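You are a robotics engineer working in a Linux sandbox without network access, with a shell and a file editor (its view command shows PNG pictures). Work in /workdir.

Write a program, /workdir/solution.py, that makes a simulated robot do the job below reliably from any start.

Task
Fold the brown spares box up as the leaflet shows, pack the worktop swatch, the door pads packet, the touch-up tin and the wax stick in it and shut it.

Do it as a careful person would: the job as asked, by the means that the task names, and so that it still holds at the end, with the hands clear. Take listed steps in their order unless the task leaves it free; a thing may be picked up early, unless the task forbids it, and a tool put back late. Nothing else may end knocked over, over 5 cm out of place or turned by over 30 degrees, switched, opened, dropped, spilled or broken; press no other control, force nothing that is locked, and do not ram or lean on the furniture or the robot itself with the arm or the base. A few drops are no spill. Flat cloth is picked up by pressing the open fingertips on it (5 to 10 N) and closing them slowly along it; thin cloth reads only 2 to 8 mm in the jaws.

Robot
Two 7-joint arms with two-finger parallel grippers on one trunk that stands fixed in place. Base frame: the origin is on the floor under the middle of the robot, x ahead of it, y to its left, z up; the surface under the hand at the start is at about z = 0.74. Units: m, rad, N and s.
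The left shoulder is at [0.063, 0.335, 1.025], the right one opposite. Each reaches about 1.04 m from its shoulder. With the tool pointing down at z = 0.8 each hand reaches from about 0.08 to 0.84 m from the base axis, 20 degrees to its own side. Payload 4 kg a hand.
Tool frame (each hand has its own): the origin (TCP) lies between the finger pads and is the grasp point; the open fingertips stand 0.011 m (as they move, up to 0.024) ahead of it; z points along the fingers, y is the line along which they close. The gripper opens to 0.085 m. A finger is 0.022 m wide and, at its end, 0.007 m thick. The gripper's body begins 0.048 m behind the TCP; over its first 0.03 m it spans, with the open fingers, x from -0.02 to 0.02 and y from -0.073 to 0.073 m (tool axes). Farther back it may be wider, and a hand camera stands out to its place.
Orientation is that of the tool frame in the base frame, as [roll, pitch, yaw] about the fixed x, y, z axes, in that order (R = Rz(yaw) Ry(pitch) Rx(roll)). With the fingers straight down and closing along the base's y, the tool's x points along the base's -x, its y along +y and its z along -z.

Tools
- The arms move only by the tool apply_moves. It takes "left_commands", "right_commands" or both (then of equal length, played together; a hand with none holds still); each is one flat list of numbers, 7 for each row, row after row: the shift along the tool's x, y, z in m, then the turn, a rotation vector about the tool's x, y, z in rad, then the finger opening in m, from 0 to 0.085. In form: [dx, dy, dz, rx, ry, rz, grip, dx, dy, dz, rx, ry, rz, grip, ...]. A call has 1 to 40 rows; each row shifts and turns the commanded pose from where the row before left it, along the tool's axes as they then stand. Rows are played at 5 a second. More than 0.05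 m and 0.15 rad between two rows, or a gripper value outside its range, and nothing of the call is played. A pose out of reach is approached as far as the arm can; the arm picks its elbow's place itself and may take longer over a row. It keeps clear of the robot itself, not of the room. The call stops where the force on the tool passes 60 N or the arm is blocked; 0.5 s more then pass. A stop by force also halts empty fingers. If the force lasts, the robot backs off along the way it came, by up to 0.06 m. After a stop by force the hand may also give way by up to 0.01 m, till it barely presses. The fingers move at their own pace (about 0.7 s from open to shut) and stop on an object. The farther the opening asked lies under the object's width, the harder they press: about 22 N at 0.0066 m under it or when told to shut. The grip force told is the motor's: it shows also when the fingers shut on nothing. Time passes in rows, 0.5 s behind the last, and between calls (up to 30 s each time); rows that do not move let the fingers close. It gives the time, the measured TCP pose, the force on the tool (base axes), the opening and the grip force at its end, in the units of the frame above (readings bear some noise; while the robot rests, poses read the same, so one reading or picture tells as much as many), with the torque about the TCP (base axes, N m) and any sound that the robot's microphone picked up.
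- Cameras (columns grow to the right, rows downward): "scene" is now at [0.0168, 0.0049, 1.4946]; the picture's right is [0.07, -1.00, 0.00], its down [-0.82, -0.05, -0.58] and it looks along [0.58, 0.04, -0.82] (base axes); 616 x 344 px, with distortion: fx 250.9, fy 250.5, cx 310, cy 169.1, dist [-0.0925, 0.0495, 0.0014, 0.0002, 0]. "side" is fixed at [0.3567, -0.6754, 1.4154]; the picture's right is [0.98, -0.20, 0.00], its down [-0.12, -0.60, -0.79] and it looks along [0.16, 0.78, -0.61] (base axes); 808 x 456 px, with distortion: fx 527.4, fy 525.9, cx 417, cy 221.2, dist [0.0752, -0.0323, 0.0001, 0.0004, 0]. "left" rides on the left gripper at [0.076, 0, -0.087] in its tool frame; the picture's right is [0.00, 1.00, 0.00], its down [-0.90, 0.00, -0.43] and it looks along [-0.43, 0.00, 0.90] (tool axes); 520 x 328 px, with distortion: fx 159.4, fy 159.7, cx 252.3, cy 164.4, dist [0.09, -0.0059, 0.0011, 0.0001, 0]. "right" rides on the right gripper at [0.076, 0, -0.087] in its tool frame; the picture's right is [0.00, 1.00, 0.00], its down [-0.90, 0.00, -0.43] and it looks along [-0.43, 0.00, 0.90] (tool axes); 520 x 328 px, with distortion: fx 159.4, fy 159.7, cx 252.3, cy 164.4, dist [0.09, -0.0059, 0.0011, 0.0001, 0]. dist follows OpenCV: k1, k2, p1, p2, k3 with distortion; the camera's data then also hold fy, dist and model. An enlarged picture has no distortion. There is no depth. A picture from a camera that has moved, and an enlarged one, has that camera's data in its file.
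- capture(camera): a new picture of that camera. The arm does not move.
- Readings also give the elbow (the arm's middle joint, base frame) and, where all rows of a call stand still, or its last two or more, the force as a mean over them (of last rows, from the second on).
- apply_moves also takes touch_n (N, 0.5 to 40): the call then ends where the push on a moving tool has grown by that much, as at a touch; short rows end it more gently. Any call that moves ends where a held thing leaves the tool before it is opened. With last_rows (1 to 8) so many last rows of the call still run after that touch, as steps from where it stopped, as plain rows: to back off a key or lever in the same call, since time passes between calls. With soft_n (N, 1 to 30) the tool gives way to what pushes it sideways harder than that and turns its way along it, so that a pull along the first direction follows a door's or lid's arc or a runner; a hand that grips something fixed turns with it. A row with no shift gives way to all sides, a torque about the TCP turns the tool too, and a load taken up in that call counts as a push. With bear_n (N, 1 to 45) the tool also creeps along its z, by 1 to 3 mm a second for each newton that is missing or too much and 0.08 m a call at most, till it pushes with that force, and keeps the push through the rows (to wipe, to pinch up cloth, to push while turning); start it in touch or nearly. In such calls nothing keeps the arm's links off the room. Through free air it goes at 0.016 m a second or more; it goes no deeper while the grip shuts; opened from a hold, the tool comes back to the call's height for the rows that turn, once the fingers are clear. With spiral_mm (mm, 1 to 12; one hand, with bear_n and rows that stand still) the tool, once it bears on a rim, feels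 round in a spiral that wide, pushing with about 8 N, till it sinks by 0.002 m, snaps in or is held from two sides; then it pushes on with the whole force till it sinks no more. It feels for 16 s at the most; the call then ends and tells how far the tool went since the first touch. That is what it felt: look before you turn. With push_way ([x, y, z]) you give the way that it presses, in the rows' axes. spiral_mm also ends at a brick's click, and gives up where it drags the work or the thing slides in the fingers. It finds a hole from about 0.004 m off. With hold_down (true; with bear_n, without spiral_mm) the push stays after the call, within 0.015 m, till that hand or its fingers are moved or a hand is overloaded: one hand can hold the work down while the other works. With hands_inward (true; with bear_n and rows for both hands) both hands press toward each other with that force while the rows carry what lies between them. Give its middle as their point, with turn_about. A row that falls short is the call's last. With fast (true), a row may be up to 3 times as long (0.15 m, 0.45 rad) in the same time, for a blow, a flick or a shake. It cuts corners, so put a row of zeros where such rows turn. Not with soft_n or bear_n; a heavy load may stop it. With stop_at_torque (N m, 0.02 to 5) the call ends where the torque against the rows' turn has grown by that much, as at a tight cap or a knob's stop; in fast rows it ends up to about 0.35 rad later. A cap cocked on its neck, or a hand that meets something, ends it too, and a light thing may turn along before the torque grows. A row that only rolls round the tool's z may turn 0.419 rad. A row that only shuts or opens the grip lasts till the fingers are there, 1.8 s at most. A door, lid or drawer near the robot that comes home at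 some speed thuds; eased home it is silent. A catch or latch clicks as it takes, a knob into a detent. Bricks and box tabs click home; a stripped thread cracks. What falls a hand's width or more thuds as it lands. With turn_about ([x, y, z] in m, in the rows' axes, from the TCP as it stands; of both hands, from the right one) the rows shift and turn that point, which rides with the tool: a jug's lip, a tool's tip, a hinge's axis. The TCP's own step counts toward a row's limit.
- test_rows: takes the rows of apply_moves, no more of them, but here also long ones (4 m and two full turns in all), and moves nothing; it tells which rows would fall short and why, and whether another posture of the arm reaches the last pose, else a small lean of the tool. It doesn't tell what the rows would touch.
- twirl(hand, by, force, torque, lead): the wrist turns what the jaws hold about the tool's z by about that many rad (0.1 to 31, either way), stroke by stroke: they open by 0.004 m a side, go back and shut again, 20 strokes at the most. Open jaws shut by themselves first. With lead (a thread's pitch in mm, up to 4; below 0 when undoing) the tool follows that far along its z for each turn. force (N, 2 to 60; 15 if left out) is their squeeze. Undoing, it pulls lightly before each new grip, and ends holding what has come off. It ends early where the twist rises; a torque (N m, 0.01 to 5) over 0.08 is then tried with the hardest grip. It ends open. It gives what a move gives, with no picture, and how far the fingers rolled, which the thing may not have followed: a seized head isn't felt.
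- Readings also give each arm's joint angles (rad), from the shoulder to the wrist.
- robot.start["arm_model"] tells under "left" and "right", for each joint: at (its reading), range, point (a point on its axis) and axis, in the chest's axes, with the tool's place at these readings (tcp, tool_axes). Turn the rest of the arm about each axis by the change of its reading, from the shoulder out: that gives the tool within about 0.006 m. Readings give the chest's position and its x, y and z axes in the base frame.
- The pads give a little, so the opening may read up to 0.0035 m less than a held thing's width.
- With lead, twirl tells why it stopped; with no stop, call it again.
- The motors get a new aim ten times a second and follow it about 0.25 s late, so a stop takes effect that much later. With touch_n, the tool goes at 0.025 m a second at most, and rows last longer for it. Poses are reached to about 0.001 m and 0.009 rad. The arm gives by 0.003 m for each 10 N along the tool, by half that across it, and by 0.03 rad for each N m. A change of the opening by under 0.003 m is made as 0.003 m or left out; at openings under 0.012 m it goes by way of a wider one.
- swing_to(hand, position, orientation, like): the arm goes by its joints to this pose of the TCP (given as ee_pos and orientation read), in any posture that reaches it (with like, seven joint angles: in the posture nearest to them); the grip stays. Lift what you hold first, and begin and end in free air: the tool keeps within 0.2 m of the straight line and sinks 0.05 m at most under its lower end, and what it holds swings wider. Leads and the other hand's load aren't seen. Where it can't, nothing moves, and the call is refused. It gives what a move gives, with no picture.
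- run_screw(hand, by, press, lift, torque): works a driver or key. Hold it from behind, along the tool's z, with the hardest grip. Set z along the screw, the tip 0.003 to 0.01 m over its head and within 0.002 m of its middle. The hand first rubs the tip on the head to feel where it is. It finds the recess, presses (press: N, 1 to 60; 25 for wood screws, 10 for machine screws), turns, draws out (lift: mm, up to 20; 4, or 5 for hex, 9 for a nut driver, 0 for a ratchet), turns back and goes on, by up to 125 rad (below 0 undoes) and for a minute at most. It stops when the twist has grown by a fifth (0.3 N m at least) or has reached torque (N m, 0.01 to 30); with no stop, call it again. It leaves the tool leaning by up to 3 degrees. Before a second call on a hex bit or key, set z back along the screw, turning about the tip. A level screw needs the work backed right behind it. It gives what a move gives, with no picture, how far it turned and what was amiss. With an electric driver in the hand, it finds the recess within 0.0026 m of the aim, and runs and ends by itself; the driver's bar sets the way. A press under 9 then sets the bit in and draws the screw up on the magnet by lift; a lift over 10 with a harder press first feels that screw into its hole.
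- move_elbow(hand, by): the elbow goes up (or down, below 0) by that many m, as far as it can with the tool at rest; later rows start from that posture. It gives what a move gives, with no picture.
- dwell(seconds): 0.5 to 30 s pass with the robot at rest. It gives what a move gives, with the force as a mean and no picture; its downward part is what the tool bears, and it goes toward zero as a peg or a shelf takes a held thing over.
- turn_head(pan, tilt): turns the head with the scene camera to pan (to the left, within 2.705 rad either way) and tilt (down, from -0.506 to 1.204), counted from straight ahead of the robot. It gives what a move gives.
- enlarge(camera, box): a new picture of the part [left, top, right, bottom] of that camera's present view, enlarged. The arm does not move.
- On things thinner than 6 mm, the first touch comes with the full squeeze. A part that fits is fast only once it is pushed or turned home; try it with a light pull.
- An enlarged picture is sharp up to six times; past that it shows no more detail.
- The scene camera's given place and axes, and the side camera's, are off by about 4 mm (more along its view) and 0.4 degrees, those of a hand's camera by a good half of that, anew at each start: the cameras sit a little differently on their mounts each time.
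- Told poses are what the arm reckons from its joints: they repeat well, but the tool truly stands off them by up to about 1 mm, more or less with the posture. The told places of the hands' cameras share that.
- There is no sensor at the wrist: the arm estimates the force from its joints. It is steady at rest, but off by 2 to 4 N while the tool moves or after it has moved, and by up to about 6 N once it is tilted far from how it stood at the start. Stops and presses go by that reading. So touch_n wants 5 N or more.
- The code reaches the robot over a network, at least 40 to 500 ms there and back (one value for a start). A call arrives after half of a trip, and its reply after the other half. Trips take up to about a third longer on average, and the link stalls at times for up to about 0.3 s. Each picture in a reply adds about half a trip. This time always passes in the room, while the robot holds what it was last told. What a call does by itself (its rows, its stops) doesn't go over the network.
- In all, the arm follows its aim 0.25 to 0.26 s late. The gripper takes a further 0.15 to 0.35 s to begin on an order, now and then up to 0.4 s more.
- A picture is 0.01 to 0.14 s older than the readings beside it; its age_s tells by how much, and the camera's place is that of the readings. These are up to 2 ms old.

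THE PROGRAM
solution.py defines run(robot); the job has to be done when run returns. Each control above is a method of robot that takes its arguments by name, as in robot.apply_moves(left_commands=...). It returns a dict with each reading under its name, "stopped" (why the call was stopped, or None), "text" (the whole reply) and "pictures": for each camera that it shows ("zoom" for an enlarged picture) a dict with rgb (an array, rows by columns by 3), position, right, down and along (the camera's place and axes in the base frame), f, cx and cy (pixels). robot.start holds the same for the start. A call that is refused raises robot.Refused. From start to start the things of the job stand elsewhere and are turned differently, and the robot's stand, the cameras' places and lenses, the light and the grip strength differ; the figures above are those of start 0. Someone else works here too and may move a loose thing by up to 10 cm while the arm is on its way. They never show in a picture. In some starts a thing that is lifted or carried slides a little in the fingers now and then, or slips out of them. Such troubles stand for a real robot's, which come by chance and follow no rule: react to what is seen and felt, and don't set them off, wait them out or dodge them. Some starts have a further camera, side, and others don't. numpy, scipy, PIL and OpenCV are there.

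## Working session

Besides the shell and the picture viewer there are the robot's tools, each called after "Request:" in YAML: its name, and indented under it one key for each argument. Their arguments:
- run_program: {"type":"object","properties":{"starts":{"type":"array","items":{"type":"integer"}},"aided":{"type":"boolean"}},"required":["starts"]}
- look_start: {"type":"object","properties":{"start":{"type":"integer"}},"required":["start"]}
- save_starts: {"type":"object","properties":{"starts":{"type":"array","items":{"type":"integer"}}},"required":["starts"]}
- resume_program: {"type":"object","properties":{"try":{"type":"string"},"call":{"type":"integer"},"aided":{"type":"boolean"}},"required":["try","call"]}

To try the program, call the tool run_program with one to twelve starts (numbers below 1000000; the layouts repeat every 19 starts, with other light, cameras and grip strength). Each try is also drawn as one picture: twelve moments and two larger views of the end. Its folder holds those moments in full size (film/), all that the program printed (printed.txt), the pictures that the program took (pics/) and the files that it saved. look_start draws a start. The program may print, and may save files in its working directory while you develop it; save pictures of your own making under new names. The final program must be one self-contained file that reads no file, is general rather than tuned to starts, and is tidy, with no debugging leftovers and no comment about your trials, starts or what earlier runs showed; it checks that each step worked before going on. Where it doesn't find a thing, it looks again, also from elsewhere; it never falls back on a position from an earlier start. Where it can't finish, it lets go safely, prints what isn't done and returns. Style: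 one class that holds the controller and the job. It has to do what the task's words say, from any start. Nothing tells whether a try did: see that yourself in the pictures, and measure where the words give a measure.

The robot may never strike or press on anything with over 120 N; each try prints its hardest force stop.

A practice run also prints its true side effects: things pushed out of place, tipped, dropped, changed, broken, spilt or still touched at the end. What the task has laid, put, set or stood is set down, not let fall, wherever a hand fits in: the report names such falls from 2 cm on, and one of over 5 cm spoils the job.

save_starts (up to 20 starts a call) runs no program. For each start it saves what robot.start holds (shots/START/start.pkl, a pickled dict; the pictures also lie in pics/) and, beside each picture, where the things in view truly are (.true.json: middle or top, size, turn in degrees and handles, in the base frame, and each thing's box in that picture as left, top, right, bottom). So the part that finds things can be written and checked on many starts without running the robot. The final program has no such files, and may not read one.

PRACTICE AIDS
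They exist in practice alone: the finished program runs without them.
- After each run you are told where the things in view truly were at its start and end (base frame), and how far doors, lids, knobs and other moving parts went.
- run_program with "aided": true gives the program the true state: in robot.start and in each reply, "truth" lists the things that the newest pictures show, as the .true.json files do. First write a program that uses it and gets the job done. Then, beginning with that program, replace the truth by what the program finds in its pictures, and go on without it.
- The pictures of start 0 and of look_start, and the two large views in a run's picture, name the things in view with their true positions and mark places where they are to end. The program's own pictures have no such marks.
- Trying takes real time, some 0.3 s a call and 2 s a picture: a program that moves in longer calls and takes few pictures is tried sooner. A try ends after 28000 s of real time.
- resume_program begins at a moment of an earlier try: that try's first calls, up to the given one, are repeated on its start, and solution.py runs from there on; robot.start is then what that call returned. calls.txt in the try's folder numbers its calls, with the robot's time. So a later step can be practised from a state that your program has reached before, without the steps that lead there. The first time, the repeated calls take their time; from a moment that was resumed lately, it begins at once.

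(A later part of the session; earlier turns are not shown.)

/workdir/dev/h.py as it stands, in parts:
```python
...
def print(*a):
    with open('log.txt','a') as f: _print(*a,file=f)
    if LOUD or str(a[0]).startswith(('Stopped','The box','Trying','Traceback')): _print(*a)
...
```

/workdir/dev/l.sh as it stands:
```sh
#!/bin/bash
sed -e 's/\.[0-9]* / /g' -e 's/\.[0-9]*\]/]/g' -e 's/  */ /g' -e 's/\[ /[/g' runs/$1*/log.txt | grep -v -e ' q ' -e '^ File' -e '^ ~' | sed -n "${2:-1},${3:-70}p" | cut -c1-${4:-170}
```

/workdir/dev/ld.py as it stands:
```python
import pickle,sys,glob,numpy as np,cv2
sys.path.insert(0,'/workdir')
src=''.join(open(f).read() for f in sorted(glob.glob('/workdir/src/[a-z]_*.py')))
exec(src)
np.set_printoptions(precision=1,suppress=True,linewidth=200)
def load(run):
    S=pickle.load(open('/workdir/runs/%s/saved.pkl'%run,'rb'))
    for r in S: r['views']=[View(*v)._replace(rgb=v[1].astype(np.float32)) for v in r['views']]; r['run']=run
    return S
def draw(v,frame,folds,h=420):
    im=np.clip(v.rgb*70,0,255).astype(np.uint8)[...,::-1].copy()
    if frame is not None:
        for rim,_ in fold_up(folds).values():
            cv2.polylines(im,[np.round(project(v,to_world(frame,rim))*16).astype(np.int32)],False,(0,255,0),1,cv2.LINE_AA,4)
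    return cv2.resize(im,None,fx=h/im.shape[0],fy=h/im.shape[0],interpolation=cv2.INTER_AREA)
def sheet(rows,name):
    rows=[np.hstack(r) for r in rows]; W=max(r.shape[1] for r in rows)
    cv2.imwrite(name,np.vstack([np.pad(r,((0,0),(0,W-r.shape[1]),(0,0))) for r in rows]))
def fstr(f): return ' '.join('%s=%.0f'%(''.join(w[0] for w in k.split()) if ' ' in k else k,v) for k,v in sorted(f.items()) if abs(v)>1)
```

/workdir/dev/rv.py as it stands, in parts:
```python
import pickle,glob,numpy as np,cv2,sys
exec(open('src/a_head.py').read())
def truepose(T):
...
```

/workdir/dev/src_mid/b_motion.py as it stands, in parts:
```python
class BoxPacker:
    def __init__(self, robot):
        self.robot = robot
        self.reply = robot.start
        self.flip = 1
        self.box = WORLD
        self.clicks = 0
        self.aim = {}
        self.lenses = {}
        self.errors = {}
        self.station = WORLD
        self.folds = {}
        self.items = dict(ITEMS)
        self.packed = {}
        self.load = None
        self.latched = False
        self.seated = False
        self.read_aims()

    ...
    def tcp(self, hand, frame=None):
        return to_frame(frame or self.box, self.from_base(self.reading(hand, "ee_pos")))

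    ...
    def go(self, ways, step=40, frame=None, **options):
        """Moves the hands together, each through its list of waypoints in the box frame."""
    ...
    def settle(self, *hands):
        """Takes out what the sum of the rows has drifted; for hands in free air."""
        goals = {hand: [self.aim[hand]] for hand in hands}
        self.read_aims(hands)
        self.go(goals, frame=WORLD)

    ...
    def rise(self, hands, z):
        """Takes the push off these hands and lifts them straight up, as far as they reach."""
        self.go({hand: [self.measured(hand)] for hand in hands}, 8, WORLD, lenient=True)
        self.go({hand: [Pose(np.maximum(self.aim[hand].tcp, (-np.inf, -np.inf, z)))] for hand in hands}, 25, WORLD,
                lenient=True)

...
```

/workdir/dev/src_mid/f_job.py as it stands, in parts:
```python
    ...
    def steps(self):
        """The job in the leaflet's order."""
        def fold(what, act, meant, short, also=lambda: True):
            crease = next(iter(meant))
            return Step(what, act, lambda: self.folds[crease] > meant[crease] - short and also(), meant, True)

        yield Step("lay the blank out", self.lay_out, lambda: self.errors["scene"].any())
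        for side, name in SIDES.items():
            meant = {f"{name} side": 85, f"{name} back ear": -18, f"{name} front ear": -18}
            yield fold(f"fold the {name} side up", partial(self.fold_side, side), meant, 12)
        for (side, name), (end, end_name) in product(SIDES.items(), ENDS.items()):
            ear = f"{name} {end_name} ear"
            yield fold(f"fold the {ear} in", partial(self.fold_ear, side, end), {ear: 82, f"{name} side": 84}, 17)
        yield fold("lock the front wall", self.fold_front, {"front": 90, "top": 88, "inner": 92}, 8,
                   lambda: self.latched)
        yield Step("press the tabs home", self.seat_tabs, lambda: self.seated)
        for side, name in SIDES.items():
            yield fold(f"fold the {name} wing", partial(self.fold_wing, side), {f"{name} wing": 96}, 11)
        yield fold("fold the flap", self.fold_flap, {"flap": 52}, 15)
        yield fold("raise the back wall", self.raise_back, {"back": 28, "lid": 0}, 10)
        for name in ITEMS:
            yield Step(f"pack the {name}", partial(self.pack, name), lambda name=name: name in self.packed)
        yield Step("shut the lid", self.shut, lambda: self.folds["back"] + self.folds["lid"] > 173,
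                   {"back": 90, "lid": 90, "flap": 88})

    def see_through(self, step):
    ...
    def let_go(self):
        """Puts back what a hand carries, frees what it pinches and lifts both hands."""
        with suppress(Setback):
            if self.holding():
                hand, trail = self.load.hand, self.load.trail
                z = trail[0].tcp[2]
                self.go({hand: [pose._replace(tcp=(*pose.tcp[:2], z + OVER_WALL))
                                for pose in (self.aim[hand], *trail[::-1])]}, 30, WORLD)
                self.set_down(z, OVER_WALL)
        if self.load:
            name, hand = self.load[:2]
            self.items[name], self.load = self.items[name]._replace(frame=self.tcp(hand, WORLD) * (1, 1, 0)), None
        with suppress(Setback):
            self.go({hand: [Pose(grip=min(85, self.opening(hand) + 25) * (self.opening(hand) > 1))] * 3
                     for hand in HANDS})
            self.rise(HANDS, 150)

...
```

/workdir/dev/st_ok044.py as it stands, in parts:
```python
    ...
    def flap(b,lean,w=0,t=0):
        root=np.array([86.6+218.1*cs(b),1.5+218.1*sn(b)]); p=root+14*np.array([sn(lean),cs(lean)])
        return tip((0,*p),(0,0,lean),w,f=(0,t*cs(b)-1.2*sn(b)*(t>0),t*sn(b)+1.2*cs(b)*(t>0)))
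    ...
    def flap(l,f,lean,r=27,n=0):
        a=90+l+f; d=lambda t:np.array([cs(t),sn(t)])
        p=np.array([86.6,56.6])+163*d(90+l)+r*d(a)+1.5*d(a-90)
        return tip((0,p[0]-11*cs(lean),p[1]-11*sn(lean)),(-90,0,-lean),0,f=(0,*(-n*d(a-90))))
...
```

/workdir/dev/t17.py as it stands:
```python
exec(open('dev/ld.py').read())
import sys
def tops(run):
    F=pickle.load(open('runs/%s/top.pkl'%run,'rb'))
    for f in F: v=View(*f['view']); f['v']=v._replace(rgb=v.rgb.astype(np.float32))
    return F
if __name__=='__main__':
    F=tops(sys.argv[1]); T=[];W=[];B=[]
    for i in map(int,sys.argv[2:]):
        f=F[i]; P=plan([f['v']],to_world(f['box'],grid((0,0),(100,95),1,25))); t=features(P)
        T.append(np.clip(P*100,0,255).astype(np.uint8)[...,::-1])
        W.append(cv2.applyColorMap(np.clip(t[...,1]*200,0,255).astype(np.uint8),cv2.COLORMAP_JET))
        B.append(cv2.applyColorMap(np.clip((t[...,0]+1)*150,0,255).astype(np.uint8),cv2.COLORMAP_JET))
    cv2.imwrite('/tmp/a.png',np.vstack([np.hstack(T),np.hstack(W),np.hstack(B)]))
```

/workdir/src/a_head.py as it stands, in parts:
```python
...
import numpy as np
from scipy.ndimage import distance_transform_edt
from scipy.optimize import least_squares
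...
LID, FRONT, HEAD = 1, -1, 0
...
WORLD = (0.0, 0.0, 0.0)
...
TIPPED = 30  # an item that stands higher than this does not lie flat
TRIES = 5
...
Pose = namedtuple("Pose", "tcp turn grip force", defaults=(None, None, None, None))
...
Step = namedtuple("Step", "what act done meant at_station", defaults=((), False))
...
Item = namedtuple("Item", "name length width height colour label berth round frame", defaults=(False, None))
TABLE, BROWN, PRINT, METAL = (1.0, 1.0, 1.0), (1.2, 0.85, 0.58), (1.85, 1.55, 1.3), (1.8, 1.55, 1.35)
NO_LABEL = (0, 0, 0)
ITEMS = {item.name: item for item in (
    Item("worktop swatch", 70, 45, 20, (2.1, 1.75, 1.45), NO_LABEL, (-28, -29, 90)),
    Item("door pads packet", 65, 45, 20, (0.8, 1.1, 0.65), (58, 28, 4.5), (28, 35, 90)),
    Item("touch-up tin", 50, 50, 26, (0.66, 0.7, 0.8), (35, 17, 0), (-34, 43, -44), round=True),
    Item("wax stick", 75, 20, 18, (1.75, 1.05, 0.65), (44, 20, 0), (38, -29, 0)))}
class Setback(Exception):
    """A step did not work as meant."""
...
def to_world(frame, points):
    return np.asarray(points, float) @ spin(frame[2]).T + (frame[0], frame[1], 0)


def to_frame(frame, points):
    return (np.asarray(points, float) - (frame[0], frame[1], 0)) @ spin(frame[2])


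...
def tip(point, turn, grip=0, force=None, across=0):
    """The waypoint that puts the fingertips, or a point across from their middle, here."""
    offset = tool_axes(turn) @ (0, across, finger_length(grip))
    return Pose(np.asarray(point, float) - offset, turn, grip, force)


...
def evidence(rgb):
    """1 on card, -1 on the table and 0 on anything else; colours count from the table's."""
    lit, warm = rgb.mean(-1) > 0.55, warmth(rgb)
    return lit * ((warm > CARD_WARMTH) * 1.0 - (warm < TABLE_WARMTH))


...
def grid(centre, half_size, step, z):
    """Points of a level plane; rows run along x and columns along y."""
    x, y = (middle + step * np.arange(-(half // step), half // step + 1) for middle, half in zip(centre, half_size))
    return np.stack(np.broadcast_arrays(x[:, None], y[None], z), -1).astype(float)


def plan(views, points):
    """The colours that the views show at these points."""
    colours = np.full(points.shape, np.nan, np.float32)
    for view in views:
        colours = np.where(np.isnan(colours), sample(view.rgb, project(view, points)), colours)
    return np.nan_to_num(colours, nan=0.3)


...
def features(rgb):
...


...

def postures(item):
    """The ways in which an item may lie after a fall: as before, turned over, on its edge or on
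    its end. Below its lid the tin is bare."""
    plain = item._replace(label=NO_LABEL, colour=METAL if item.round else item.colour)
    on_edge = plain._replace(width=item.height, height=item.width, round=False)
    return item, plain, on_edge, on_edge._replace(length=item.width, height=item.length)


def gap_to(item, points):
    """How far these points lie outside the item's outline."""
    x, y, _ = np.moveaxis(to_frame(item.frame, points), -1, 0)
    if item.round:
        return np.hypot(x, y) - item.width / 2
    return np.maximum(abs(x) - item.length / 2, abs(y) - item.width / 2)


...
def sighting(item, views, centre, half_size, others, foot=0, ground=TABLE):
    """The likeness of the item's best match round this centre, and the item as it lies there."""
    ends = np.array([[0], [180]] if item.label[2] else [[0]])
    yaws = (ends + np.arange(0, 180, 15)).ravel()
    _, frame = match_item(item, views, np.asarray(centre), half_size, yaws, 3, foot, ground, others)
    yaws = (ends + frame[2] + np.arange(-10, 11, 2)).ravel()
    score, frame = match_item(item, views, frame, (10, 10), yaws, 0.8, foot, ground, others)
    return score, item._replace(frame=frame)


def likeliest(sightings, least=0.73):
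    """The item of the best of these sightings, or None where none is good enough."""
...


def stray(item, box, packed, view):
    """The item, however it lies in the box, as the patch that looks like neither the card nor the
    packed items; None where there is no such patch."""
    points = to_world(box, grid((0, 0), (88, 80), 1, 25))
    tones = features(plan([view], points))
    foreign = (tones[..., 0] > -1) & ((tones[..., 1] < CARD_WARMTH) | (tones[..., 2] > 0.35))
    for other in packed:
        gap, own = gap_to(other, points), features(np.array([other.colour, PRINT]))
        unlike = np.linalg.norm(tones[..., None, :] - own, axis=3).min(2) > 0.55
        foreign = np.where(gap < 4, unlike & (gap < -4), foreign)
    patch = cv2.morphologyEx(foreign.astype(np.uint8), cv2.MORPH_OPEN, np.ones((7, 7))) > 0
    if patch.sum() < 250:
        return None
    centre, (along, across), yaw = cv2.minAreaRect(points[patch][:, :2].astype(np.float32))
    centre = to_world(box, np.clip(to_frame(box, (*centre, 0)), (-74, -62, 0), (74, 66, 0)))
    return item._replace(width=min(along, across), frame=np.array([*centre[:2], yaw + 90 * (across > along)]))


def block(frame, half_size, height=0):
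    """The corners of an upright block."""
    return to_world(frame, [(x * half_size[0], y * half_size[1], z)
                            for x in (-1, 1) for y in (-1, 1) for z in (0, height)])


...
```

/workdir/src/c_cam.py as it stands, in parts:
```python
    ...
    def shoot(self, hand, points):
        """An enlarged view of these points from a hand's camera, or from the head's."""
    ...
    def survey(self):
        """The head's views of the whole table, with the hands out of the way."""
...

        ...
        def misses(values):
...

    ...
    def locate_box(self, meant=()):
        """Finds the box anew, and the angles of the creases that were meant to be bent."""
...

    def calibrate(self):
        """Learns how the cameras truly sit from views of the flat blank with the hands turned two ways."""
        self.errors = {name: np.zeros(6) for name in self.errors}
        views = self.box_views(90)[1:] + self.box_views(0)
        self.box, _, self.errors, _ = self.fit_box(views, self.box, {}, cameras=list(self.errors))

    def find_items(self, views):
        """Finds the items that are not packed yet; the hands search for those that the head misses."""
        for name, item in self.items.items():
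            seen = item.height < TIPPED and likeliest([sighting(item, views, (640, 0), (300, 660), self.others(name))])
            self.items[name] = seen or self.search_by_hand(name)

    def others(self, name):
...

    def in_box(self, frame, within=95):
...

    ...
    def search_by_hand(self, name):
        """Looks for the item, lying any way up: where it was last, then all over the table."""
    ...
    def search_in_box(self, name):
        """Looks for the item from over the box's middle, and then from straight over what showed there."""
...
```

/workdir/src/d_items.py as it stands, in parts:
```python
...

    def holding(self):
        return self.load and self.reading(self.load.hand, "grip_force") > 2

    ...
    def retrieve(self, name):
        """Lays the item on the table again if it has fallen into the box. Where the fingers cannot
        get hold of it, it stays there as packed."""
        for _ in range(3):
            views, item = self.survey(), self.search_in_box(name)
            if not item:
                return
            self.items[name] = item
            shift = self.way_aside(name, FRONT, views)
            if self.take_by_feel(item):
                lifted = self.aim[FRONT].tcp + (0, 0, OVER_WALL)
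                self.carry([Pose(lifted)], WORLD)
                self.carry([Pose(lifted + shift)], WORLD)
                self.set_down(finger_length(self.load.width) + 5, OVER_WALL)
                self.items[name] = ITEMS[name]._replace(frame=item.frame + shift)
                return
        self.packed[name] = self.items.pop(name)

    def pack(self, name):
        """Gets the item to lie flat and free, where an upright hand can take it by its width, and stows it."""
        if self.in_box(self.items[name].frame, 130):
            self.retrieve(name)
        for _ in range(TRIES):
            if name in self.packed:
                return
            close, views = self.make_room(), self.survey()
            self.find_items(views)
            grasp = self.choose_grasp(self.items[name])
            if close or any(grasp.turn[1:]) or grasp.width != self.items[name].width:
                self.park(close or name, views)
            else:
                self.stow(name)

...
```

View /tmp/a.png

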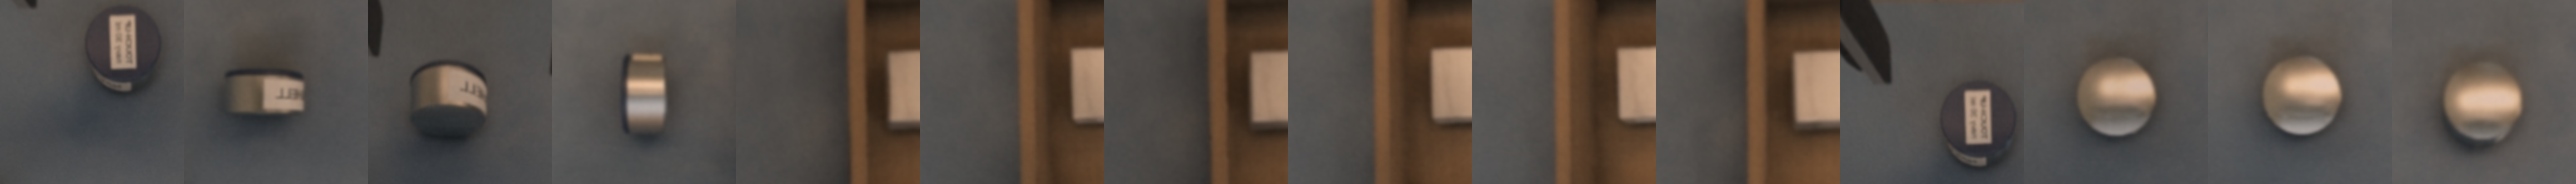

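```bash
cd /workdir; cat > dev/t19.py <<'E'
exec(open('dev/ld.py').read())
for r in sorted(glob.glob('runs/068*/saved.pkl')+glob.glob('runs/07[256]*/saved.pkl')+glob.glob('runs/08[178]*/saved.pkl')):
    run=r.split('/')[1]; S=load(run); St=pickle.load(open('runs/%s/states.pkl'%run,'rb')); st=pickle.loads(St[max(St)])
    if len(st['packed'])<4: continue
    def standing(x):
        points=grid((60,60),(140,240),2,58); card=evidence(plan(x['views'][:1],to_world(x['tbox'],points)))>0
        return int((card&(np.maximum(abs(points[...,0])-100,abs(points[...,1])-97)>0)).sum())
    out='%s out %s'%(run,[standing(x) for x in S[-3:]])
    x=[x for x in S if x['true'].get('back',0)<40][-1]; P=[Item(*v) if isinstance(v,tuple) else ITEMS[k]._replace(frame=v) for k,v in st['packed'].items()]
    for v in x['views'][2:]:
        pts=to_world(x['tbox'],grid((0,0),(86,60),1,23)); t=features(plan([v],pts)); gap=np.min([gap_to(p,pts) for p in P],0)
        w=cv2.blur(t[...,1],(5,5)); out+='  card %s p60 %.2f'%((100*np.percentile(w[gap>12],(1,10,50,90))).round().astype(int),np.percentile(w,60))+' items '+' '.join('%.2f'%np.median(w[(gap_to(p,pts)<-6)]) for p in P)
    print(out)
E
python dev/t19.py
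```

```text
068_start1908 out [7902, 7906, 0]  card [57 59 75 97] p60 0.69 items 0.38 0.34 0.45 0.41
068_start1909 out [8959, 8956, 0]  card [57 59 76 82] p60 0.70 items 0.32 0.25 0.38 0.38
068_start1910 out [8301, 8289, 0]  card [54 56 79 90] p60 0.70 items 0.36 0.25 0.42 0.40
068_start1912 out [9026, 9031, 0]  card [53 56 75 84] p60 0.70 items 0.33 0.16 0.38 0.36
072_start1905 out [8947, 8945, 0]  card [51 54 81 89] p60 0.70 items 0.33 0.21 0.39 0.39
072_start1906 out [7981, 8035, 0]  card [ 56  58  83 100] p60 0.73 items 0.39 0.27 0.45 0.43
072_start1911 out [9020, 9012, 0]  card [52 56 81 92] p60 0.71 items 0.38 0.27 0.44 0.42
072_start1913 out [9050, 9049, 0]  card [51 54 74 90] p60 0.67 items 0.36 0.27 0.42 0.39
072_start1914 out [8970, 8956, 0]  card [51 53 74 90] p60 0.68 items 0.35 0.27 0.41 0.39Traceback (most recent call last):
  File "/workdir/dev/t19.py", line 8, in <module>
    out='%s out %s'%(run,[standing(x) for x in S[-3:]])
                          ~~~~~~~~^^^
  File "/workdir/dev/t19.py", line 6, in standing
    points=grid((60,60),(140,240),2,58); card=evidence(plan(x['views'][:1],to_world(x['tbox'],points)))>0
                                                                           ~~~~~~~~^^^^^^^^^^^^^^^^^^
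  File "<string>", line 103, in to_world
TypeError: 'NoneType' object is not subscriptable
```

```bash
cd /workdir; sed -i "s/    def standing(x):/    for x in S: x['tbox']=x['box'] if x['tbox'] is None else x['tbox']\n    def standing(x):/; s/x=\[x for x in S if x\['true'\].get('back',0)<40\]\[-1\]/x=S[-2]/" dev/t19.py; python dev/t19.py | tail -n +10
```

```text
075_start1915 out [9225, 9223, 0]  card [56 59 76 85] p60 0.71 items 0.33 0.23 0.39 0.39
075_start1916 out [8123, 8133, 0]  card [54 56 79 91] p60 0.69 items 0.34 0.24 0.40 0.37
075_start1917 out [9212, 9207, 0]  card [53 56 74 79] p60 0.69 items 0.34 0.21 0.38 0.37
075_start1918 out [9290, 9285, 0]  card [53 56 74 80] p60 0.69 items 0.34 0.20 0.39 0.37
076_start1916 out [109, 0]  card [62 73 79 82] p60 0.78 items 0.78 0.78 0.78 0.76
081_start1916 out [8034, 8032, 8033]  card [55 58 82 92] p60 0.76 items 0.36 0.38 0.42 0.42
088_start1916 out [7938, 7962, 3564]  card [37 42 63 99] p60 0.77 items 0.41 0.29 0.62 0.75
```

```bash
cd /workdir; python - <<'P'
def sub(f,a,b):
    s=open(f).read(); assert s.count(a)==1,(f,a,s.count(a)); open(f,'w').write(s.replace(a,b))
a='src/a_head.py'; b='src/b_motion.py'; c='src/c_cam.py'; d='src/d_items.py'; e='src/e_fold.py'; f='src/f_job.py'
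s=open(a).read(); i=s.index('def stray('); j=s.index('def block(')
s=s[:i]+'''def stray(item, box, packed, view):
    """The item, however it lies in the box, as the largest patch that looks like neither the card nor
    the packed items; None where there is no such patch."""
    points = to_world(box, grid((0, 0), (88, 80), 1, 25))
    tones = features(plan([view], points))
    foreign = (tones[..., 0] > -1.15) & (tones[..., 1] - 0.2 * tones[..., 0] < 0.5)
    for other in packed:
        gap, own = gap_to(other, points), features(np.array([other.colour, PRINT]))
        unlike = np.linalg.norm(tones[..., None, :] - own, axis=3).min(2) > 0.55
        foreign &= (gap > 4) | (unlike & (gap < -4))
    patches, _ = label(binary_opening(foreign, np.ones((7, 7))))
    areas = np.bincount(patches[patches > 0], minlength=1)
    if areas.max() < 250:
        return None
    centre, (along, across), yaw = cv2.minAreaRect(points[patches == areas.argmax()][:, :2].astype(np.float32))
    return item._replace(width=min(along, across), round=False, frame=np.array([*centre, yaw + 90 * (across > along)]))


'''+s[j:]
open(a,'w').write(s)
sub(a,'from scipy.ndimage import distance_transform_edt','from scipy.ndimage import binary_opening, distance_transform_edt, label')
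s=open(a).read(); i=s.index('def postures('); j=s.index('def gap_to(')
s=s[:i]+'''def postures(item):
    """The ways in which an item may lie after a fall: as before, turned over, on its edge or on its
    end. The tin, bare below its lid, fits the box any way up and shows as a bright band across it."""
    plain = item._replace(label=NO_LABEL)
    if item.round:
        return item, plain._replace(length=item.height, colour=METAL, round=False)
    on_edge = plain._replace(width=item.height, height=item.width)
    return item, plain, on_edge, on_edge._replace(length=item.width, height=item.length)


'''+s[j:]
open(a,'w').write(s)
sub(a,'''    """The likeness of the item's best match round this centre, and the item as it lies there."""''',
'''    """The likeness of the item's best match round this centre, and the item as it lies there.
    Metal mirrors the room, so less is asked of it."""''')
sub(a,"    return score, item._replace(frame=frame)","    return score + 0.15 * (item.colour == METAL), item._replace(frame=frame)")
sub(b,"        self.packed = {}\n","        self.packed = {}\n        self.fallen = set()\n")
sub(c,'''        """Finds the items that are not packed yet; the hands search for those that the head misses."""
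        for name, item in self.items.items():
            seen = item.height < TIPPED and likeliest([sighting(item, views, (640, 0), (300, 660), self.others(name))])
            self.items[name] = seen or self.search_by_hand(name)
''','''        """Finds the items that are not packed yet; the hands search for those that the head misses,
        and for those that have had a fall."""
        for name, item in self.items.items():
            seen = likeliest([sighting(item, views, (640, 0), (300, 660), self.others(name))])
            self.items[name] = seen if seen and name not in self.fallen else self.search_by_hand(name)
''')
sub(c,'''    def calibrate(self):''','''    def lid_lies_flat(self):
        """Whether the head sees the box's top with no card standing out round it."""
        points = grid((60, 60), (140, 240), 2, 58)
        outside = to_world(self.box, points[(abs(points[..., :2]) > (100, 97)).any(2)])
        return (evidence(plan([self.shoot(HEAD, outside)], outside[None])) > 0).sum() < 60

    def calibrate(self):''')
sub(f,'''        yield Step("shut the lid", self.shut, lambda: self.folds["back"] + self.folds["lid"] > 173,
                   {"back": 90, "lid": 90, "flap": 88})''','''        yield Step("shut the lid", self.shut,
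                   lambda: self.folds["back"] + self.folds["lid"] > 173 and self.lid_lies_flat(),
                   {"back": 90, "lid": 90, "flap": 88})''')
sub(f,'''self.tcp(hand, WORLD) * (1, 1, 0)), None
''','''self.tcp(hand, WORLD) * (1, 1, 0)), None
            self.fallen.add(name)
''')
sub(d,'''    def holding(self):''','''    def draw_inward(self, item):
        """Presses the shut fingertips on an item in the box and draws it away from the nearest wall."""
        place = to_frame(self.box, (*item.frame[:2], 0))
        turn = (0 if abs(place[0]) - 8 > abs(place[1]) else -90, 0, 0)
        place = np.clip(place, (-75, -64, 0), (75, 68, 0))
        self.rise([FRONT], 110)
        self.go({FRONT: [tip(place + (0, 0, z), turn) for z in (100, 75)]})
        self.settle(FRONT)
        if self.go({FRONT: [tip(place + (0, 0, 15), turn)]}, 3, touch_n=6):
            pressing = self.tcp(FRONT) - (0, 0, 5)
            self.go({FRONT: [Pose(pressing), Pose(pressing - 25 * place / max(25, np.linalg.norm(place)))]}, 4)

    def holding(self):''')
sub(d,'''        for _ in range(3):
            views, item''','''        for _ in range(TRIES):
            views, item''')
sub(d,'''                return
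        self.packed[name] = self.items.pop(name)''','''                return
            self.draw_inward(item)
        self.packed[name] = self.items.pop(name)''')
P
cat > dev/t20.py <<'E'
exec(open('dev/t17.py').read().split("if __name__")[0])
for run in sys.argv[1:]:
  for i,f in enumerate(tops(run)):
    P=[Item(*p) for p in f['packed']]; P=[p._replace(round=p.round and p.width>45) for p in P]
    r=stray(Item(*f['item']),f['box'],P,f['v'])
    t=features(plan([f['v']],to_world(f['box'],grid((0,0),(88,80),1,25)))); q=cv2.blur(t[...,1]-0.2*t[...,0],(7,7))
    print(i,f['item'][0][:4],r and (to_frame(f['box'],(*r.frame[:2],0))[:2],round(r.frame[2]),round(r.width)),'nearwall min %.2f'%q[:25,10:-10].min(),'lit min %.2f'%t[...,0].min())
E
python dev/t20.py 088_start1916; python - <<'P'
exec(open('/workdir/dev/ld.py').read())
print(load('076_start1916')[0]['true'])
P
```

```text
0 work (array([-12.4, -24.4]), 82, 46) nearwall min 0.68 lit min -1.55
1 work (array([-12.4, -25.1]), 82, 46) nearwall min 0.64 lit min -1.32
2 door (array([76., 46.]), 90, 22) nearwall min 0.68 lit min -1.79
3 door (array([71., 44.]), 90, 22) nearwall min 0.65 lit min -2.27
4 door (array([76., 46.]), 90, 22) nearwall min 0.70 lit min -1.90
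5 door (array([71. , 43.5]), 90, 22) nearwall min 0.68 lit min -2.28
6 door (array([76., 46.]), 90, 22) nearwall min 0.69 lit min -1.86
7 door (array([70.5, 44.5]), 90, 21) nearwall min 0.68 lit min -2.29
8 touc (array([ 29., -17.]), 89, 28) nearwall min 0.69 lit min -1.86
9 touc (array([ 26. , -16.5]), 89, 28) nearwall min 0.66 lit min -2.17
10 touc (array([-27.5,  40.6]), 49, 30) nearwall min 0.65 lit min -1.74
11 touc (array([-24.5,  37.5]), 44, 28) nearwall min 0.67 lit min -1.81
12 wax  (array([ 39.5, -48.5]), 179, 21) nearwall min 0.69 lit min -1.80
13 wax  (array([ 39. , -48.5]), 179, 21) nearwall min 0.69 lit min -2.20
14 wax  (array([ 39., -48.]), 179, 22) nearwall min 0.66 lit min -1.71
15 wax  (array([ 39.5, -48.5]), 179, 21) nearwall min 0.68 lit min -2.15
16 wax  (array([ 42.5, -56. ]), 179, 22) nearwall min 0.63 lit min -1.64
17 wax  (array([ 43., -56.]), 179, 22) nearwall min 0.65 lit min -1.71
{'flap': 93.1, 'near wing': 96.9, 'lid': 80.5, 'top': 83.0, 'far wing': 97.9, 'front': 89.5, 'inner': 96.2, 'near front ear': 89.7, 'far front ear': 89.7, 'near side': 88.8, 'far side': 88.8, 'near back ear': 89.4, 'back': 86.7, 'far back ear': 89.4}
```

```bash
cd /workdir; python - <<'P'
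def sub(f,a,b):
    s=open(f).read(); assert s.count(a)==1,(f,a,s.count(a)); open(f,'w').write(s.replace(a,b))
sub('src/c_cam.py','''            seen = likeliest([sighting(item, views, (640, 0), (300, 660), self.others(name))])
            self.items[name] = seen if seen and name not in self.fallen else self.search_by_hand(name)
''','''            by_head = [] if name in self.fallen else [sighting(item, views, (640, 0), (300, 660), self.others(name))]
            self.items[name] = likeliest(by_head) or self.search_by_hand(name)
''')
P
(echo 'DROP={"doo":[-10],"tou":[-10],"wax":[-6]}'; cat dev/drops.py) > dev/x14.py; dev/rs.sh 075_start1916 289 x14
```

```text
state of call 289 of [24, 34, 52, 77, 101, 113, 125, 137, 149, 201, 225, 249, 272, 289, 319, 347, 375, 405, 428]
```

Request:
resume_program:
  try: "runs/075_start1916"
  call: 289
  aided: true

```text
start 1916: the program ran to its end; ended at 1471 s after 562 calls; force stops 1, the hardest at 63 N; side effects: spare pads broken; spare pads was dropped, not set down; door pads packet was let fall 5 cm into its place; picture: runs/089_start1916/film.png
truly, at the start (base frame, m): brown spares box middle [0.543, 0.092, 0.741], turned -159.0 degrees; worktop swatch middle [0.57, 0.36, 0.75], turned 15.0 degrees; brown spares box inside top [0.543, 0.09, 0.743], turned -159.0 degrees; door pads packet middle [0.644, -0.406, 0.75], turned 126.0 degrees; touch-up tin middle [0.453, 0.357, 0.753], turned 178.0 degrees; wax stick middle [0.585, 0.482, 0.749], turned -127.0 degrees; brown spares box right side middle [0.431, 0.049, 0.741], turned to 0.0 degrees (shut 90.0, open 0.0); brown spares box right back ear middle [0.472, -0.056, 0.741], turned to 0.0 degrees (shut 90.0, open 0.0); brown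 spares box right front ear middle [0.391, 0.154, 0.741], turned to -0.0 degrees (shut 90.0, open 0.0); brown spares box right lid wing middle [0.522, -0.159, 0.741], turned to 0.0 degrees (shut 90.0, open 0.0); brown spares box inner wall middle [0.48, 0.256, 0.741], turned to -0.0 degrees (shut 90.0, open 0.0); brown spares box back wall middle [0.583, -0.015, 0.741], turned to -0.0 degrees (shut 90.0, open 0.0); brown spares box wall top middle [0.491, 0.227, 0.741], turned to -0.0 degrees (shut 90.0, open 0.0); brown spares box left front ear middle [0.613, 0.239, 0.741], turned to -0.0 degrees (shut 90.0, open 0.0); brown spares box front wall middle [0.502, 0.198, 0.741], turned to -0.0 degrees (shut 90.0, open 0.0); brown spares box lid middle [0.622, -0.117, 0.741], turned to 0.0 degrees (shut 90.0, open 0.0)
truly, at the end (base frame, m): brown spares box middle [0.462, 0.073, 0.741], turned -177.0 degrees; worktop swatch middle [0.428, 0.099, 0.753], turned 94.0 degrees; brown spares box inside top [0.462, 0.072, 0.743], turned -177.0 degrees; door pads packet middle [0.532, 0.034, 0.758], turned 94.0 degrees; touch-up tin middle [0.43, 0.028, 0.756], turned 48.0 degrees; wax stick middle [0.499, 0.104, 0.752], turned -177.0 degrees; brown spares box wall top middle [0.457, 0.157, 0.797], turned to 82.9 degrees (shut 90.0, open 0.0); brown spares box front wall middle [0.457, 0.16, 0.769], turned to 89.5 degrees (shut 90.0, open 0.0); brown spares box inner wall middle [0.457, 0.153, 0.77], turned to 96.3 degrees (shut 90.0, open 0.0); brown spares box lid flap middle [0.458, 0.148, 0.767], turned to 85.8 degrees (shut 90.0, open 0.0)
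truly, parts that move: brown spares box right side turns from 90 (shut) to 0 (open) degrees: 0 at the start, 0 to 89.6 on the way, 89.6 at the end; brown spares box right back ear turns from 90 (shut) to 0 (open) degrees: 0 at the start, 0 to 90.3 on the way, 89.5 at the end; brown spares box right front ear turns from 90 (shut) to 0 (open) degrees: -0 at the start, -0 to 89.9 on the way, 89.6 at the end; brown spares box right lid wing turns from 90 (shut) to 0 (open) degrees: 0 at the start, 0 to 96.9 on the way, 93.9 at the end; brown spares box inner wall turns from 90 (shut) to 0 (open) degrees: -0 at the start, -0 to 96.3 on the way, 96.3 at the end; brown spares box back wall turns from 90 (shut) to 0 (open) degrees: -0 at the start, -0 to 90.5 on the way, 88.2 at the end; brown spares box wall top turns from 90 (shut) to 0 (open) degrees: -0 at the start, -0 to 83 on the way, 82.9 at the end; brown spares box left front ear turns from 90 (shut) to 0 (open) degrees: -0 at the start, -0 to 89.9 on the way, 89.6 at the end
Trying to pack the door pads packet: test drop.
Trying to pack the touch-up tin: test drop.
Trying to pack the wax stick: test drop.
Trying to shut the lid: the move was stopped: stopped in row 2 (left hand): the force on the tool passed its limit at 63 N (the readings are from after the stop); the commanded pose is now the measured one.
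```

```bash
cd /workdir; dev/l.sh 089 1 140 150
```

```text
#289 t576 == pack the worktop swatch
#294 t580 items door h20L [644 407 234 ][0 1] touc h26L [451 -356 2 ][-1 0] work h20 [568 -358 165 ][-1 1] wax h18L [583 -481 126 ][-1 1 ]
 match work h20 l f0 s92 [569 -358 165 ]
 match work h20 l f42 s77 [433 -86 88 ]
 match work h20 l f3 s84 [433 -84 88 ]
#311 t610 packed at [-28 -23] 88
#317 t615 box [462 -60 -0] err [-0 0 -0] 
#317 t615 == pack the door pads packet
#322 t621 items door h20L [644 407 234 ][0 1] touc h26L [451 -356 2 ][-1 0] wax h18L [583 -481 126 ][-1 1 ]
 match door h20L r f0 s88 [643 405 234 ]
#335 t650 drop -10 at [82 43 92]
Trying to pack the door pads packet: test drop.
#345 t660 truth doo [73 43] z25
#345 t660 box [462 -61 -0] err [0 0 -0] 
 stray (array([76.5, 46]), 'yaw90 w21')
 stray (array([70.5, 45 ]), 'yaw90 w21')
 !362 stopped in row 5 (left hand): the force on the tool changed by as much as was asked; the commanded pose now lies on the row's line, as far along
 !376 stopped in row 12 (left hand): the force on the tool changed by as much as was asked; the commanded pose now lies on the row's line, as far alon
 stray (array([74., 42]), 'yaw90 w22')
 stray (array([68.5, 39]), 'yaw90 w21')
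 !395 stopped in row 5 (left hand): the force on the tool changed by as much as was asked; the commanded pose now lies on the row's line, as far along
 !409 stopped in row 12 (left hand): the force on the tool changed by as much as was asked; the commanded pose now lies on the row's line, as far alon
 stray (array([74.6, 36 ]), 'yaw88 w22')
 stray (array([69 , 33]), 'yaw90 w22')
 !428 stopped in row 5 (left hand): the force on the tool changed by as much as was asked; the commanded pose now lies on the row's line, as far along
 !442 stopped in row 11 (left hand): the force on the tool changed by as much as was asked; the commanded pose now lies on the row's line, as far alon
 stray (array([76.9, 30 ]), 'yaw87 w22')
 stray (array([71.6, 28 ]), 'yaw87 w22')
 !461 stopped in row 5 (left hand): the force on the tool changed by as much as was asked; the commanded pose now lies on the row's line, as far along
 !489 stopped in row 12 (left hand): the force on the tool changed by as much as was asked; the commanded pose now lies on the row's line, as far alon
 stray (array([75.7, 27]), 'yaw87 w22')
 stray (array([71.1, 25]), 'yaw87 w23')
 !508 stopped in row 5 (left hand): the force on the tool changed by as much as was asked; the commanded pose now lies on the row's line, as far along
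 !536 stopped in row 11 (left hand): the force on the tool changed by as much as was asked; the commanded pose now lies on the row's line, as far alon
#538 t974 packed at [71 25] 87
#544 t979 box [460 -73 -2] err [-0 1 0] 
#544 t979 == pack the touch-up tin
#549 t985 items touc h26L [451 -356 2 ][-1 0] wax h18L [583 -481 126 ][-1 1 ]
 match touc h26L l f0 s91 [451 -356 2 ]
#560 t1004 drop -10 at [-13 -74 91]
Trying to pack the touch-up tin: test drop.
#570 t1012 truth tou [64 -31] z16
#570 t1012 box [460 -73 -2] err [-0 1 0] 
 stray (array([59.5, -30 ]), 'yaw87 w41')
 stray (array([59 , -29]), 'yaw87 w40')
 !587 stopped in row 6 (left hand): the force on the tool changed by as much as was asked; the commanded pose now lies on the row's line, as far along
 !610 stopped in row 18 (left hand): the force on the tool changed by as much as was asked; the commanded pose now lies on the row's line, as far alon
 stray (array([44 , -18]), 'yaw87 w48')
 stray (array([43.5, -18]), 'yaw177 w47')
 match touc h26L l f0 s93 [505 -379 -2 ]
 match touc h26 l f0 s58 [498 -378 90 ]
#647 t1136 items touc h26L [505 -379 -2 ][-2 1] wax h18L [583 -481 126 ][-1 1 ]
 match touc h26L l f0 s90 [505 -379 -2 ]
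 match touc h26L l f42 s75 [428 -29 135 ]
 match touc h26L l f3 s77 [428 -28 131 ]
#664 t1162 packed at [-34 43] 131
#670 t1168 box [460 -73 -2] err [-0 1 0] 
#670 t1168 == pack the wax stick
#675 t1174 items wax h18L [583 -481 126 ][-1 1 ]
 match wax h18L l f0 s86 [584 -480 126 ]
#686 t1195 drop -6 at [38 -78 94]
Trying to pack the wax stick: test drop.
#696 t1203 truth wax [43 -50] z12
#696 t1203 box [460 -73 -2] err [-0 1 0] 
 stray (array([40.6, -46]), 'yaw169 w22')
 stray (array([41.1, -48]), 'yaw167 w21')
 !713 stopped in row 8 (left hand): the force on the tool changed by as much as was asked; the commanded pose now lies on the row's line, as far along
 !727 stopped in row 20 (left hand): the force on the tool changed by as much as was asked; the commanded pose now lies on the row's line, as far alon
 stray (array([27.6, -30]), 'yaw167 w22')
 stray (array([28.5, -30]), 'yaw167 w21')
 match wax h18L l f0 s91 [485 -378 167 ]
 match wax h18 l f0 s55 [485 -378 167 ]
 match wax h20 l f0 s53 [485 -378 167 ]
 match wax h75 l f0 s71 [512 -383 77]
#766 t1317 items wax h18L [485 -378 167 ][-2 1]
 match wax h18L l f0 s86 [485 -378 167 ]
 match wax h18L l f42 s68 [500 -104 -2 ]
 match wax h18L l f3 s82 [495 -103 -2 ]
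#784 t1341 packed at [36 -27] -2
#790 t1346 box [460 -73 -2] err [-0 1 0] 
#796 t1350 == shut the lid
 !810 heard: crack
 !811 stopped in row 2 (left hand): the force on the tool passed its limit at 63 N (the readings are from after the stop); the commanded pose is now t
Trying to shut the lid: the move was stopped: stopped in row 2 (left hand): the force on the tool passed its limit at 63 N (the readings are from afte
#820 t1407 box [462 -72 -3] err [0 1 -0] back=101/82 lid=76/41 flap=88/66
#844 t1465 box [461 -72 -3] err [-0 0 -0] back=88/88 lid=89/94 flap=70/86
```

View /workdir/runs/089_start1916/sheet.png

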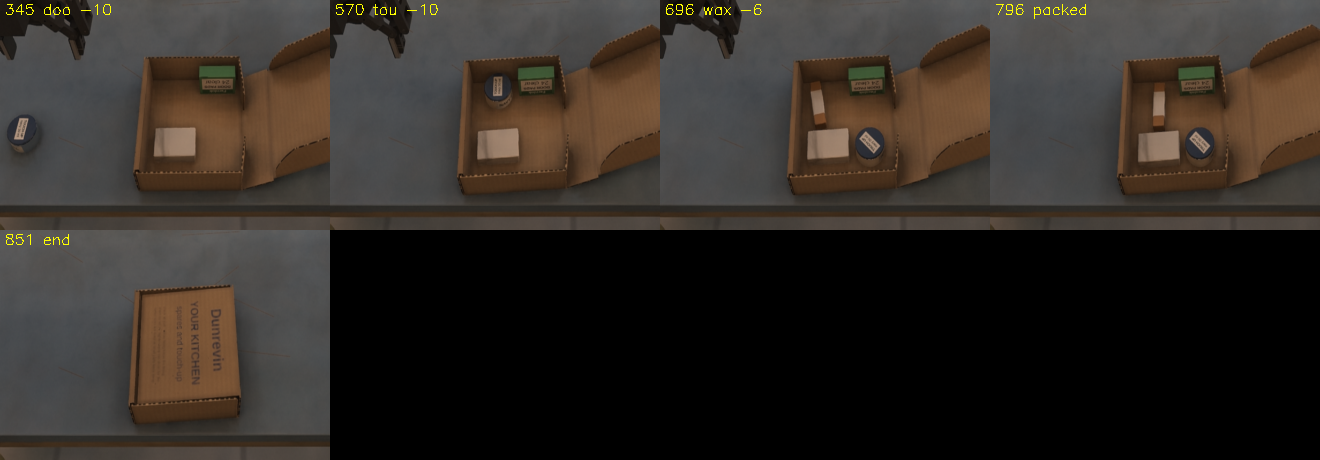

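```bash
cd /workdir; python - <<'P'
def sub(f,a,b):
    s=open(f).read(); assert s.count(a)==1,(f,a,s.count(a)); open(f,'w').write(s.replace(a,b))
d='src/d_items.py'
s=open(d).read(); i=s.index('    def draw_inward('); j=s.index('    def holding(')
s=s[:i]+'''    def draw_inward(self, item):
        """Presses the shut fingertips on an item in the box and draws it away from the nearest wall."""
        place = np.clip(to_frame(self.box, (*item.frame[:2], 0)), (-75, -64, 0), (75, 68, 0))
        by_side = abs(place[0]) - 8 > abs(place[1])
        turn, way = (0 if by_side else -90, 0, 0), -np.sign(place) * (by_side, not by_side, 0)
        self.rise([FRONT], 110)
        self.go({FRONT: [tip(place + (0, 0, z), turn) for z in (100, 75)]})
        self.settle(FRONT)
        if self.go({FRONT: [tip(place + (0, 0, 15), turn)]}, 3, touch_n=6):
            pressing = self.tcp(FRONT) - (0, 0, 4)
            self.go({FRONT: [Pose(pressing), Pose(pressing + 36 * way)]}, 4)

'''+s[j:]
open(d,'w').write(s)
sub(d,'''        """Lays the item on the table again if it has fallen into the box. Where the fingers cannot
        get hold of it, it stays there as packed."""
        for _ in range(TRIES):
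            views, item = self.survey(), self.search_in_box(name)
            if not item:
                return
            self.items[name] = item
''','''        """Lays the item on the table again if it has fallen into the box. Where the fingers cannot
        get hold of it, it stays as packed, so long as it is out of the way of the lid's wings and flap."""
        for attempt in range(TRIES):
            views, item = self.survey(), self.search_in_box(name)
            if not item:
                return
            self.items[name] = item
            if attempt > 2 and self.in_box(item.frame, 50):
                self.packed[name] = self.items.pop(name)
                return
''')
sub(d,'''            self.draw_inward(item)
        self.packed[name] = self.items.pop(name)''','''            self.draw_inward(item)
            self.locate_box()
        raise Setback(f"the {name} is stuck by a wall of the box")''')
P
(echo 'DROP={"wor":[-3],"doo":[-10],"tou":[-4],"wax":[-1]}'; cat dev/drops.py) > dev/x14.py; dev/rs.sh 075_start1916 289 x14
```

```text
state of call 289 of [24, 34, 52, 77, 101, 113, 125, 137, 149, 201, 225, 249, 272, 289, 319, 347, 375, 405, 428]
```

Request:
resume_program:
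  try: "runs/075_start1916"
  call: 289
  aided: true

```text
start 1916: the program ran to its end; ended at 1158 s after 395 calls; force stops 0; side effects: none; picture: runs/090_start1916/film.png
truly, at the start (base frame, m): brown spares box middle [0.543, 0.092, 0.741], turned -159.0 degrees; worktop swatch middle [0.57, 0.36, 0.75], turned 15.0 degrees; brown spares box inside top [0.543, 0.09, 0.743], turned -159.0 degrees; door pads packet middle [0.644, -0.406, 0.75], turned 126.0 degrees; touch-up tin middle [0.453, 0.357, 0.753], turned 178.0 degrees; wax stick middle [0.585, 0.482, 0.749], turned -127.0 degrees; brown spares box right side middle [0.431, 0.049, 0.741], turned to 0.0 degrees (shut 90.0, open 0.0); brown spares box right back ear middle [0.472, -0.056, 0.741], turned to 0.0 degrees (shut 90.0, open 0.0); brown spares box right front ear middle [0.391, 0.154, 0.741], turned to -0.0 degrees (shut 90.0, open 0.0); brown spares box right lid wing middle [0.522, -0.159, 0.741], turned to 0.0 degrees (shut 90.0, open 0.0); brown spares box inner wall middle [0.48, 0.256, 0.741], turned to -0.0 degrees (shut 90.0, open 0.0); brown spares box back wall middle [0.583, -0.015, 0.741], turned to -0.0 degrees (shut 90.0, open 0.0); brown spares box wall top middle [0.491, 0.227, 0.741], turned to -0.0 degrees (shut 90.0, open 0.0); brown spares box left front ear middle [0.613, 0.239, 0.741], turned to -0.0 degrees (shut 90.0, open 0.0); brown spares box front wall middle [0.502, 0.198, 0.741], turned to -0.0 degrees (shut 90.0, open 0.0); brown spares box lid middle [0.622, -0.117, 0.741], turned to 0.0 degrees (shut 90.0, open 0.0)
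truly, at the end (base frame, m): brown spares box middle [0.463, 0.061, 0.741], turned -179.0 degrees; worktop swatch middle [0.436, 0.092, 0.753], turned -89.0 degrees; brown spares box inside top [0.463, 0.06, 0.743], turned -179.0 degrees; door pads packet middle [0.49, 0.027, 0.753], turned 90.0 degrees; touch-up tin middle [0.41, 0.381, 0.765], turned 0.0 degrees; wax stick middle [0.585, 0.482, 0.749], turned -127.0 degrees; brown spares box lid flap middle [0.467, -0.223, 0.865], turned to 51.2 degrees (shut 90.0, open 0.0); brown spares box right lid wing middle [0.381, -0.141, 0.824], turned to 96.9 degrees (shut 90.0, open 0.0); brown spares box lid middle [0.466, -0.147, 0.804], turned to 2.0 degrees (shut 90.0, open 0.0); brown spares box wall top middle [0.462, 0.145, 0.797], turned to 82.9 degrees (shut 90.0, open 0.0); brown spares box front wall middle [0.462, 0.148, 0.769], turned to 89.5 degrees (shut 90.0, open 0.0); brown spares box inner wall middle [0.462, 0.141, 0.77], turned to 96.3 degrees (shut 90.0, open 0.0); brown spares box left lid wing middle [0.549, -0.139, 0.824], turned to 98.0 degrees (shut 90.0, open 0.0)
truly, parts that move: brown spares box right side turns from 90 (shut) to 0 (open) degrees: 0 at the start, 0 to 88.8 on the way, 88.8 at the end; brown spares box right back ear turns from 90 (shut) to 0 (open) degrees: 0 at the start, 0 to 82.2 on the way, 82 at the end; brown spares box right front ear turns from 90 (shut) to 0 (open) degrees: -0 at the start, -0 to 89.9 on the way, 89.9 at the end; brown spares box right lid wing turns from 90 (shut) to 0 (open) degrees: 0 at the start, 0 to 96.9 on the way, 96.9 at the end; brown spares box inner wall turns from 90 (shut) to 0 (open) degrees: -0 at the start, -0 to 96.3 on the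 way, 96.3 at the end; brown spares box back wall turns from 90 (shut) to 0 (open) degrees: -0 at the start, -0 to 26.9 on the way, 26 at the end; brown spares box wall top turns from 90 (shut) to 0 (open) degrees: -0 at the start, -0 to 83 on the way, 82.9 at the end; brown spares box left front ear turns from 90 (shut) to 0 (open) degrees: -0 at the start, -0 to 89.9 on the way, 89.8 at the end
Trying to pack the worktop swatch: test drop.
Trying to pack the door pads packet: test drop.
Trying to pack the touch-up tin: test drop.
Traceback Traceback (most recent call last):
  File "solution.py", line 1493, in guarded
    try: f(s)
         ~^^^
  File "solution.py", line 1567, in job
    try: steps(s,'pack the worktop','pack the wax'); s.survey(); pic('packed'); steps(s,'shut')
         ~~~~~^^^^^^^^^^^^^^^^^^^^^^^^^^^^^^^^^^^^^
  File "solution.py", line 1498, in steps
    for x in L[i:j+1]: s.see_through(x)
                       ~~~~~~~~~~~~~^^^
  File "solution.py", line 1473, in see_through
    s.say('==',step.what); BoxPacker.see_through(s,step)
                           ~~~~~~~~~~~~~~~~~~~~~^^^^^^^^
  File "solution.py", line 1372, in see_through
    step.act()
    ~~~~~~~~^^
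  File "solution.py", line 1475, in pack
    BoxPacker.pack(s,name); f=s.packed[name].frame; s.say('  packed at',to_frame(s.box,(*f[:2],0))[:2],'%.0f'%f[2])
                              ~~~~~~~~^^^^^^
KeyError: 'touch-up tin'
```

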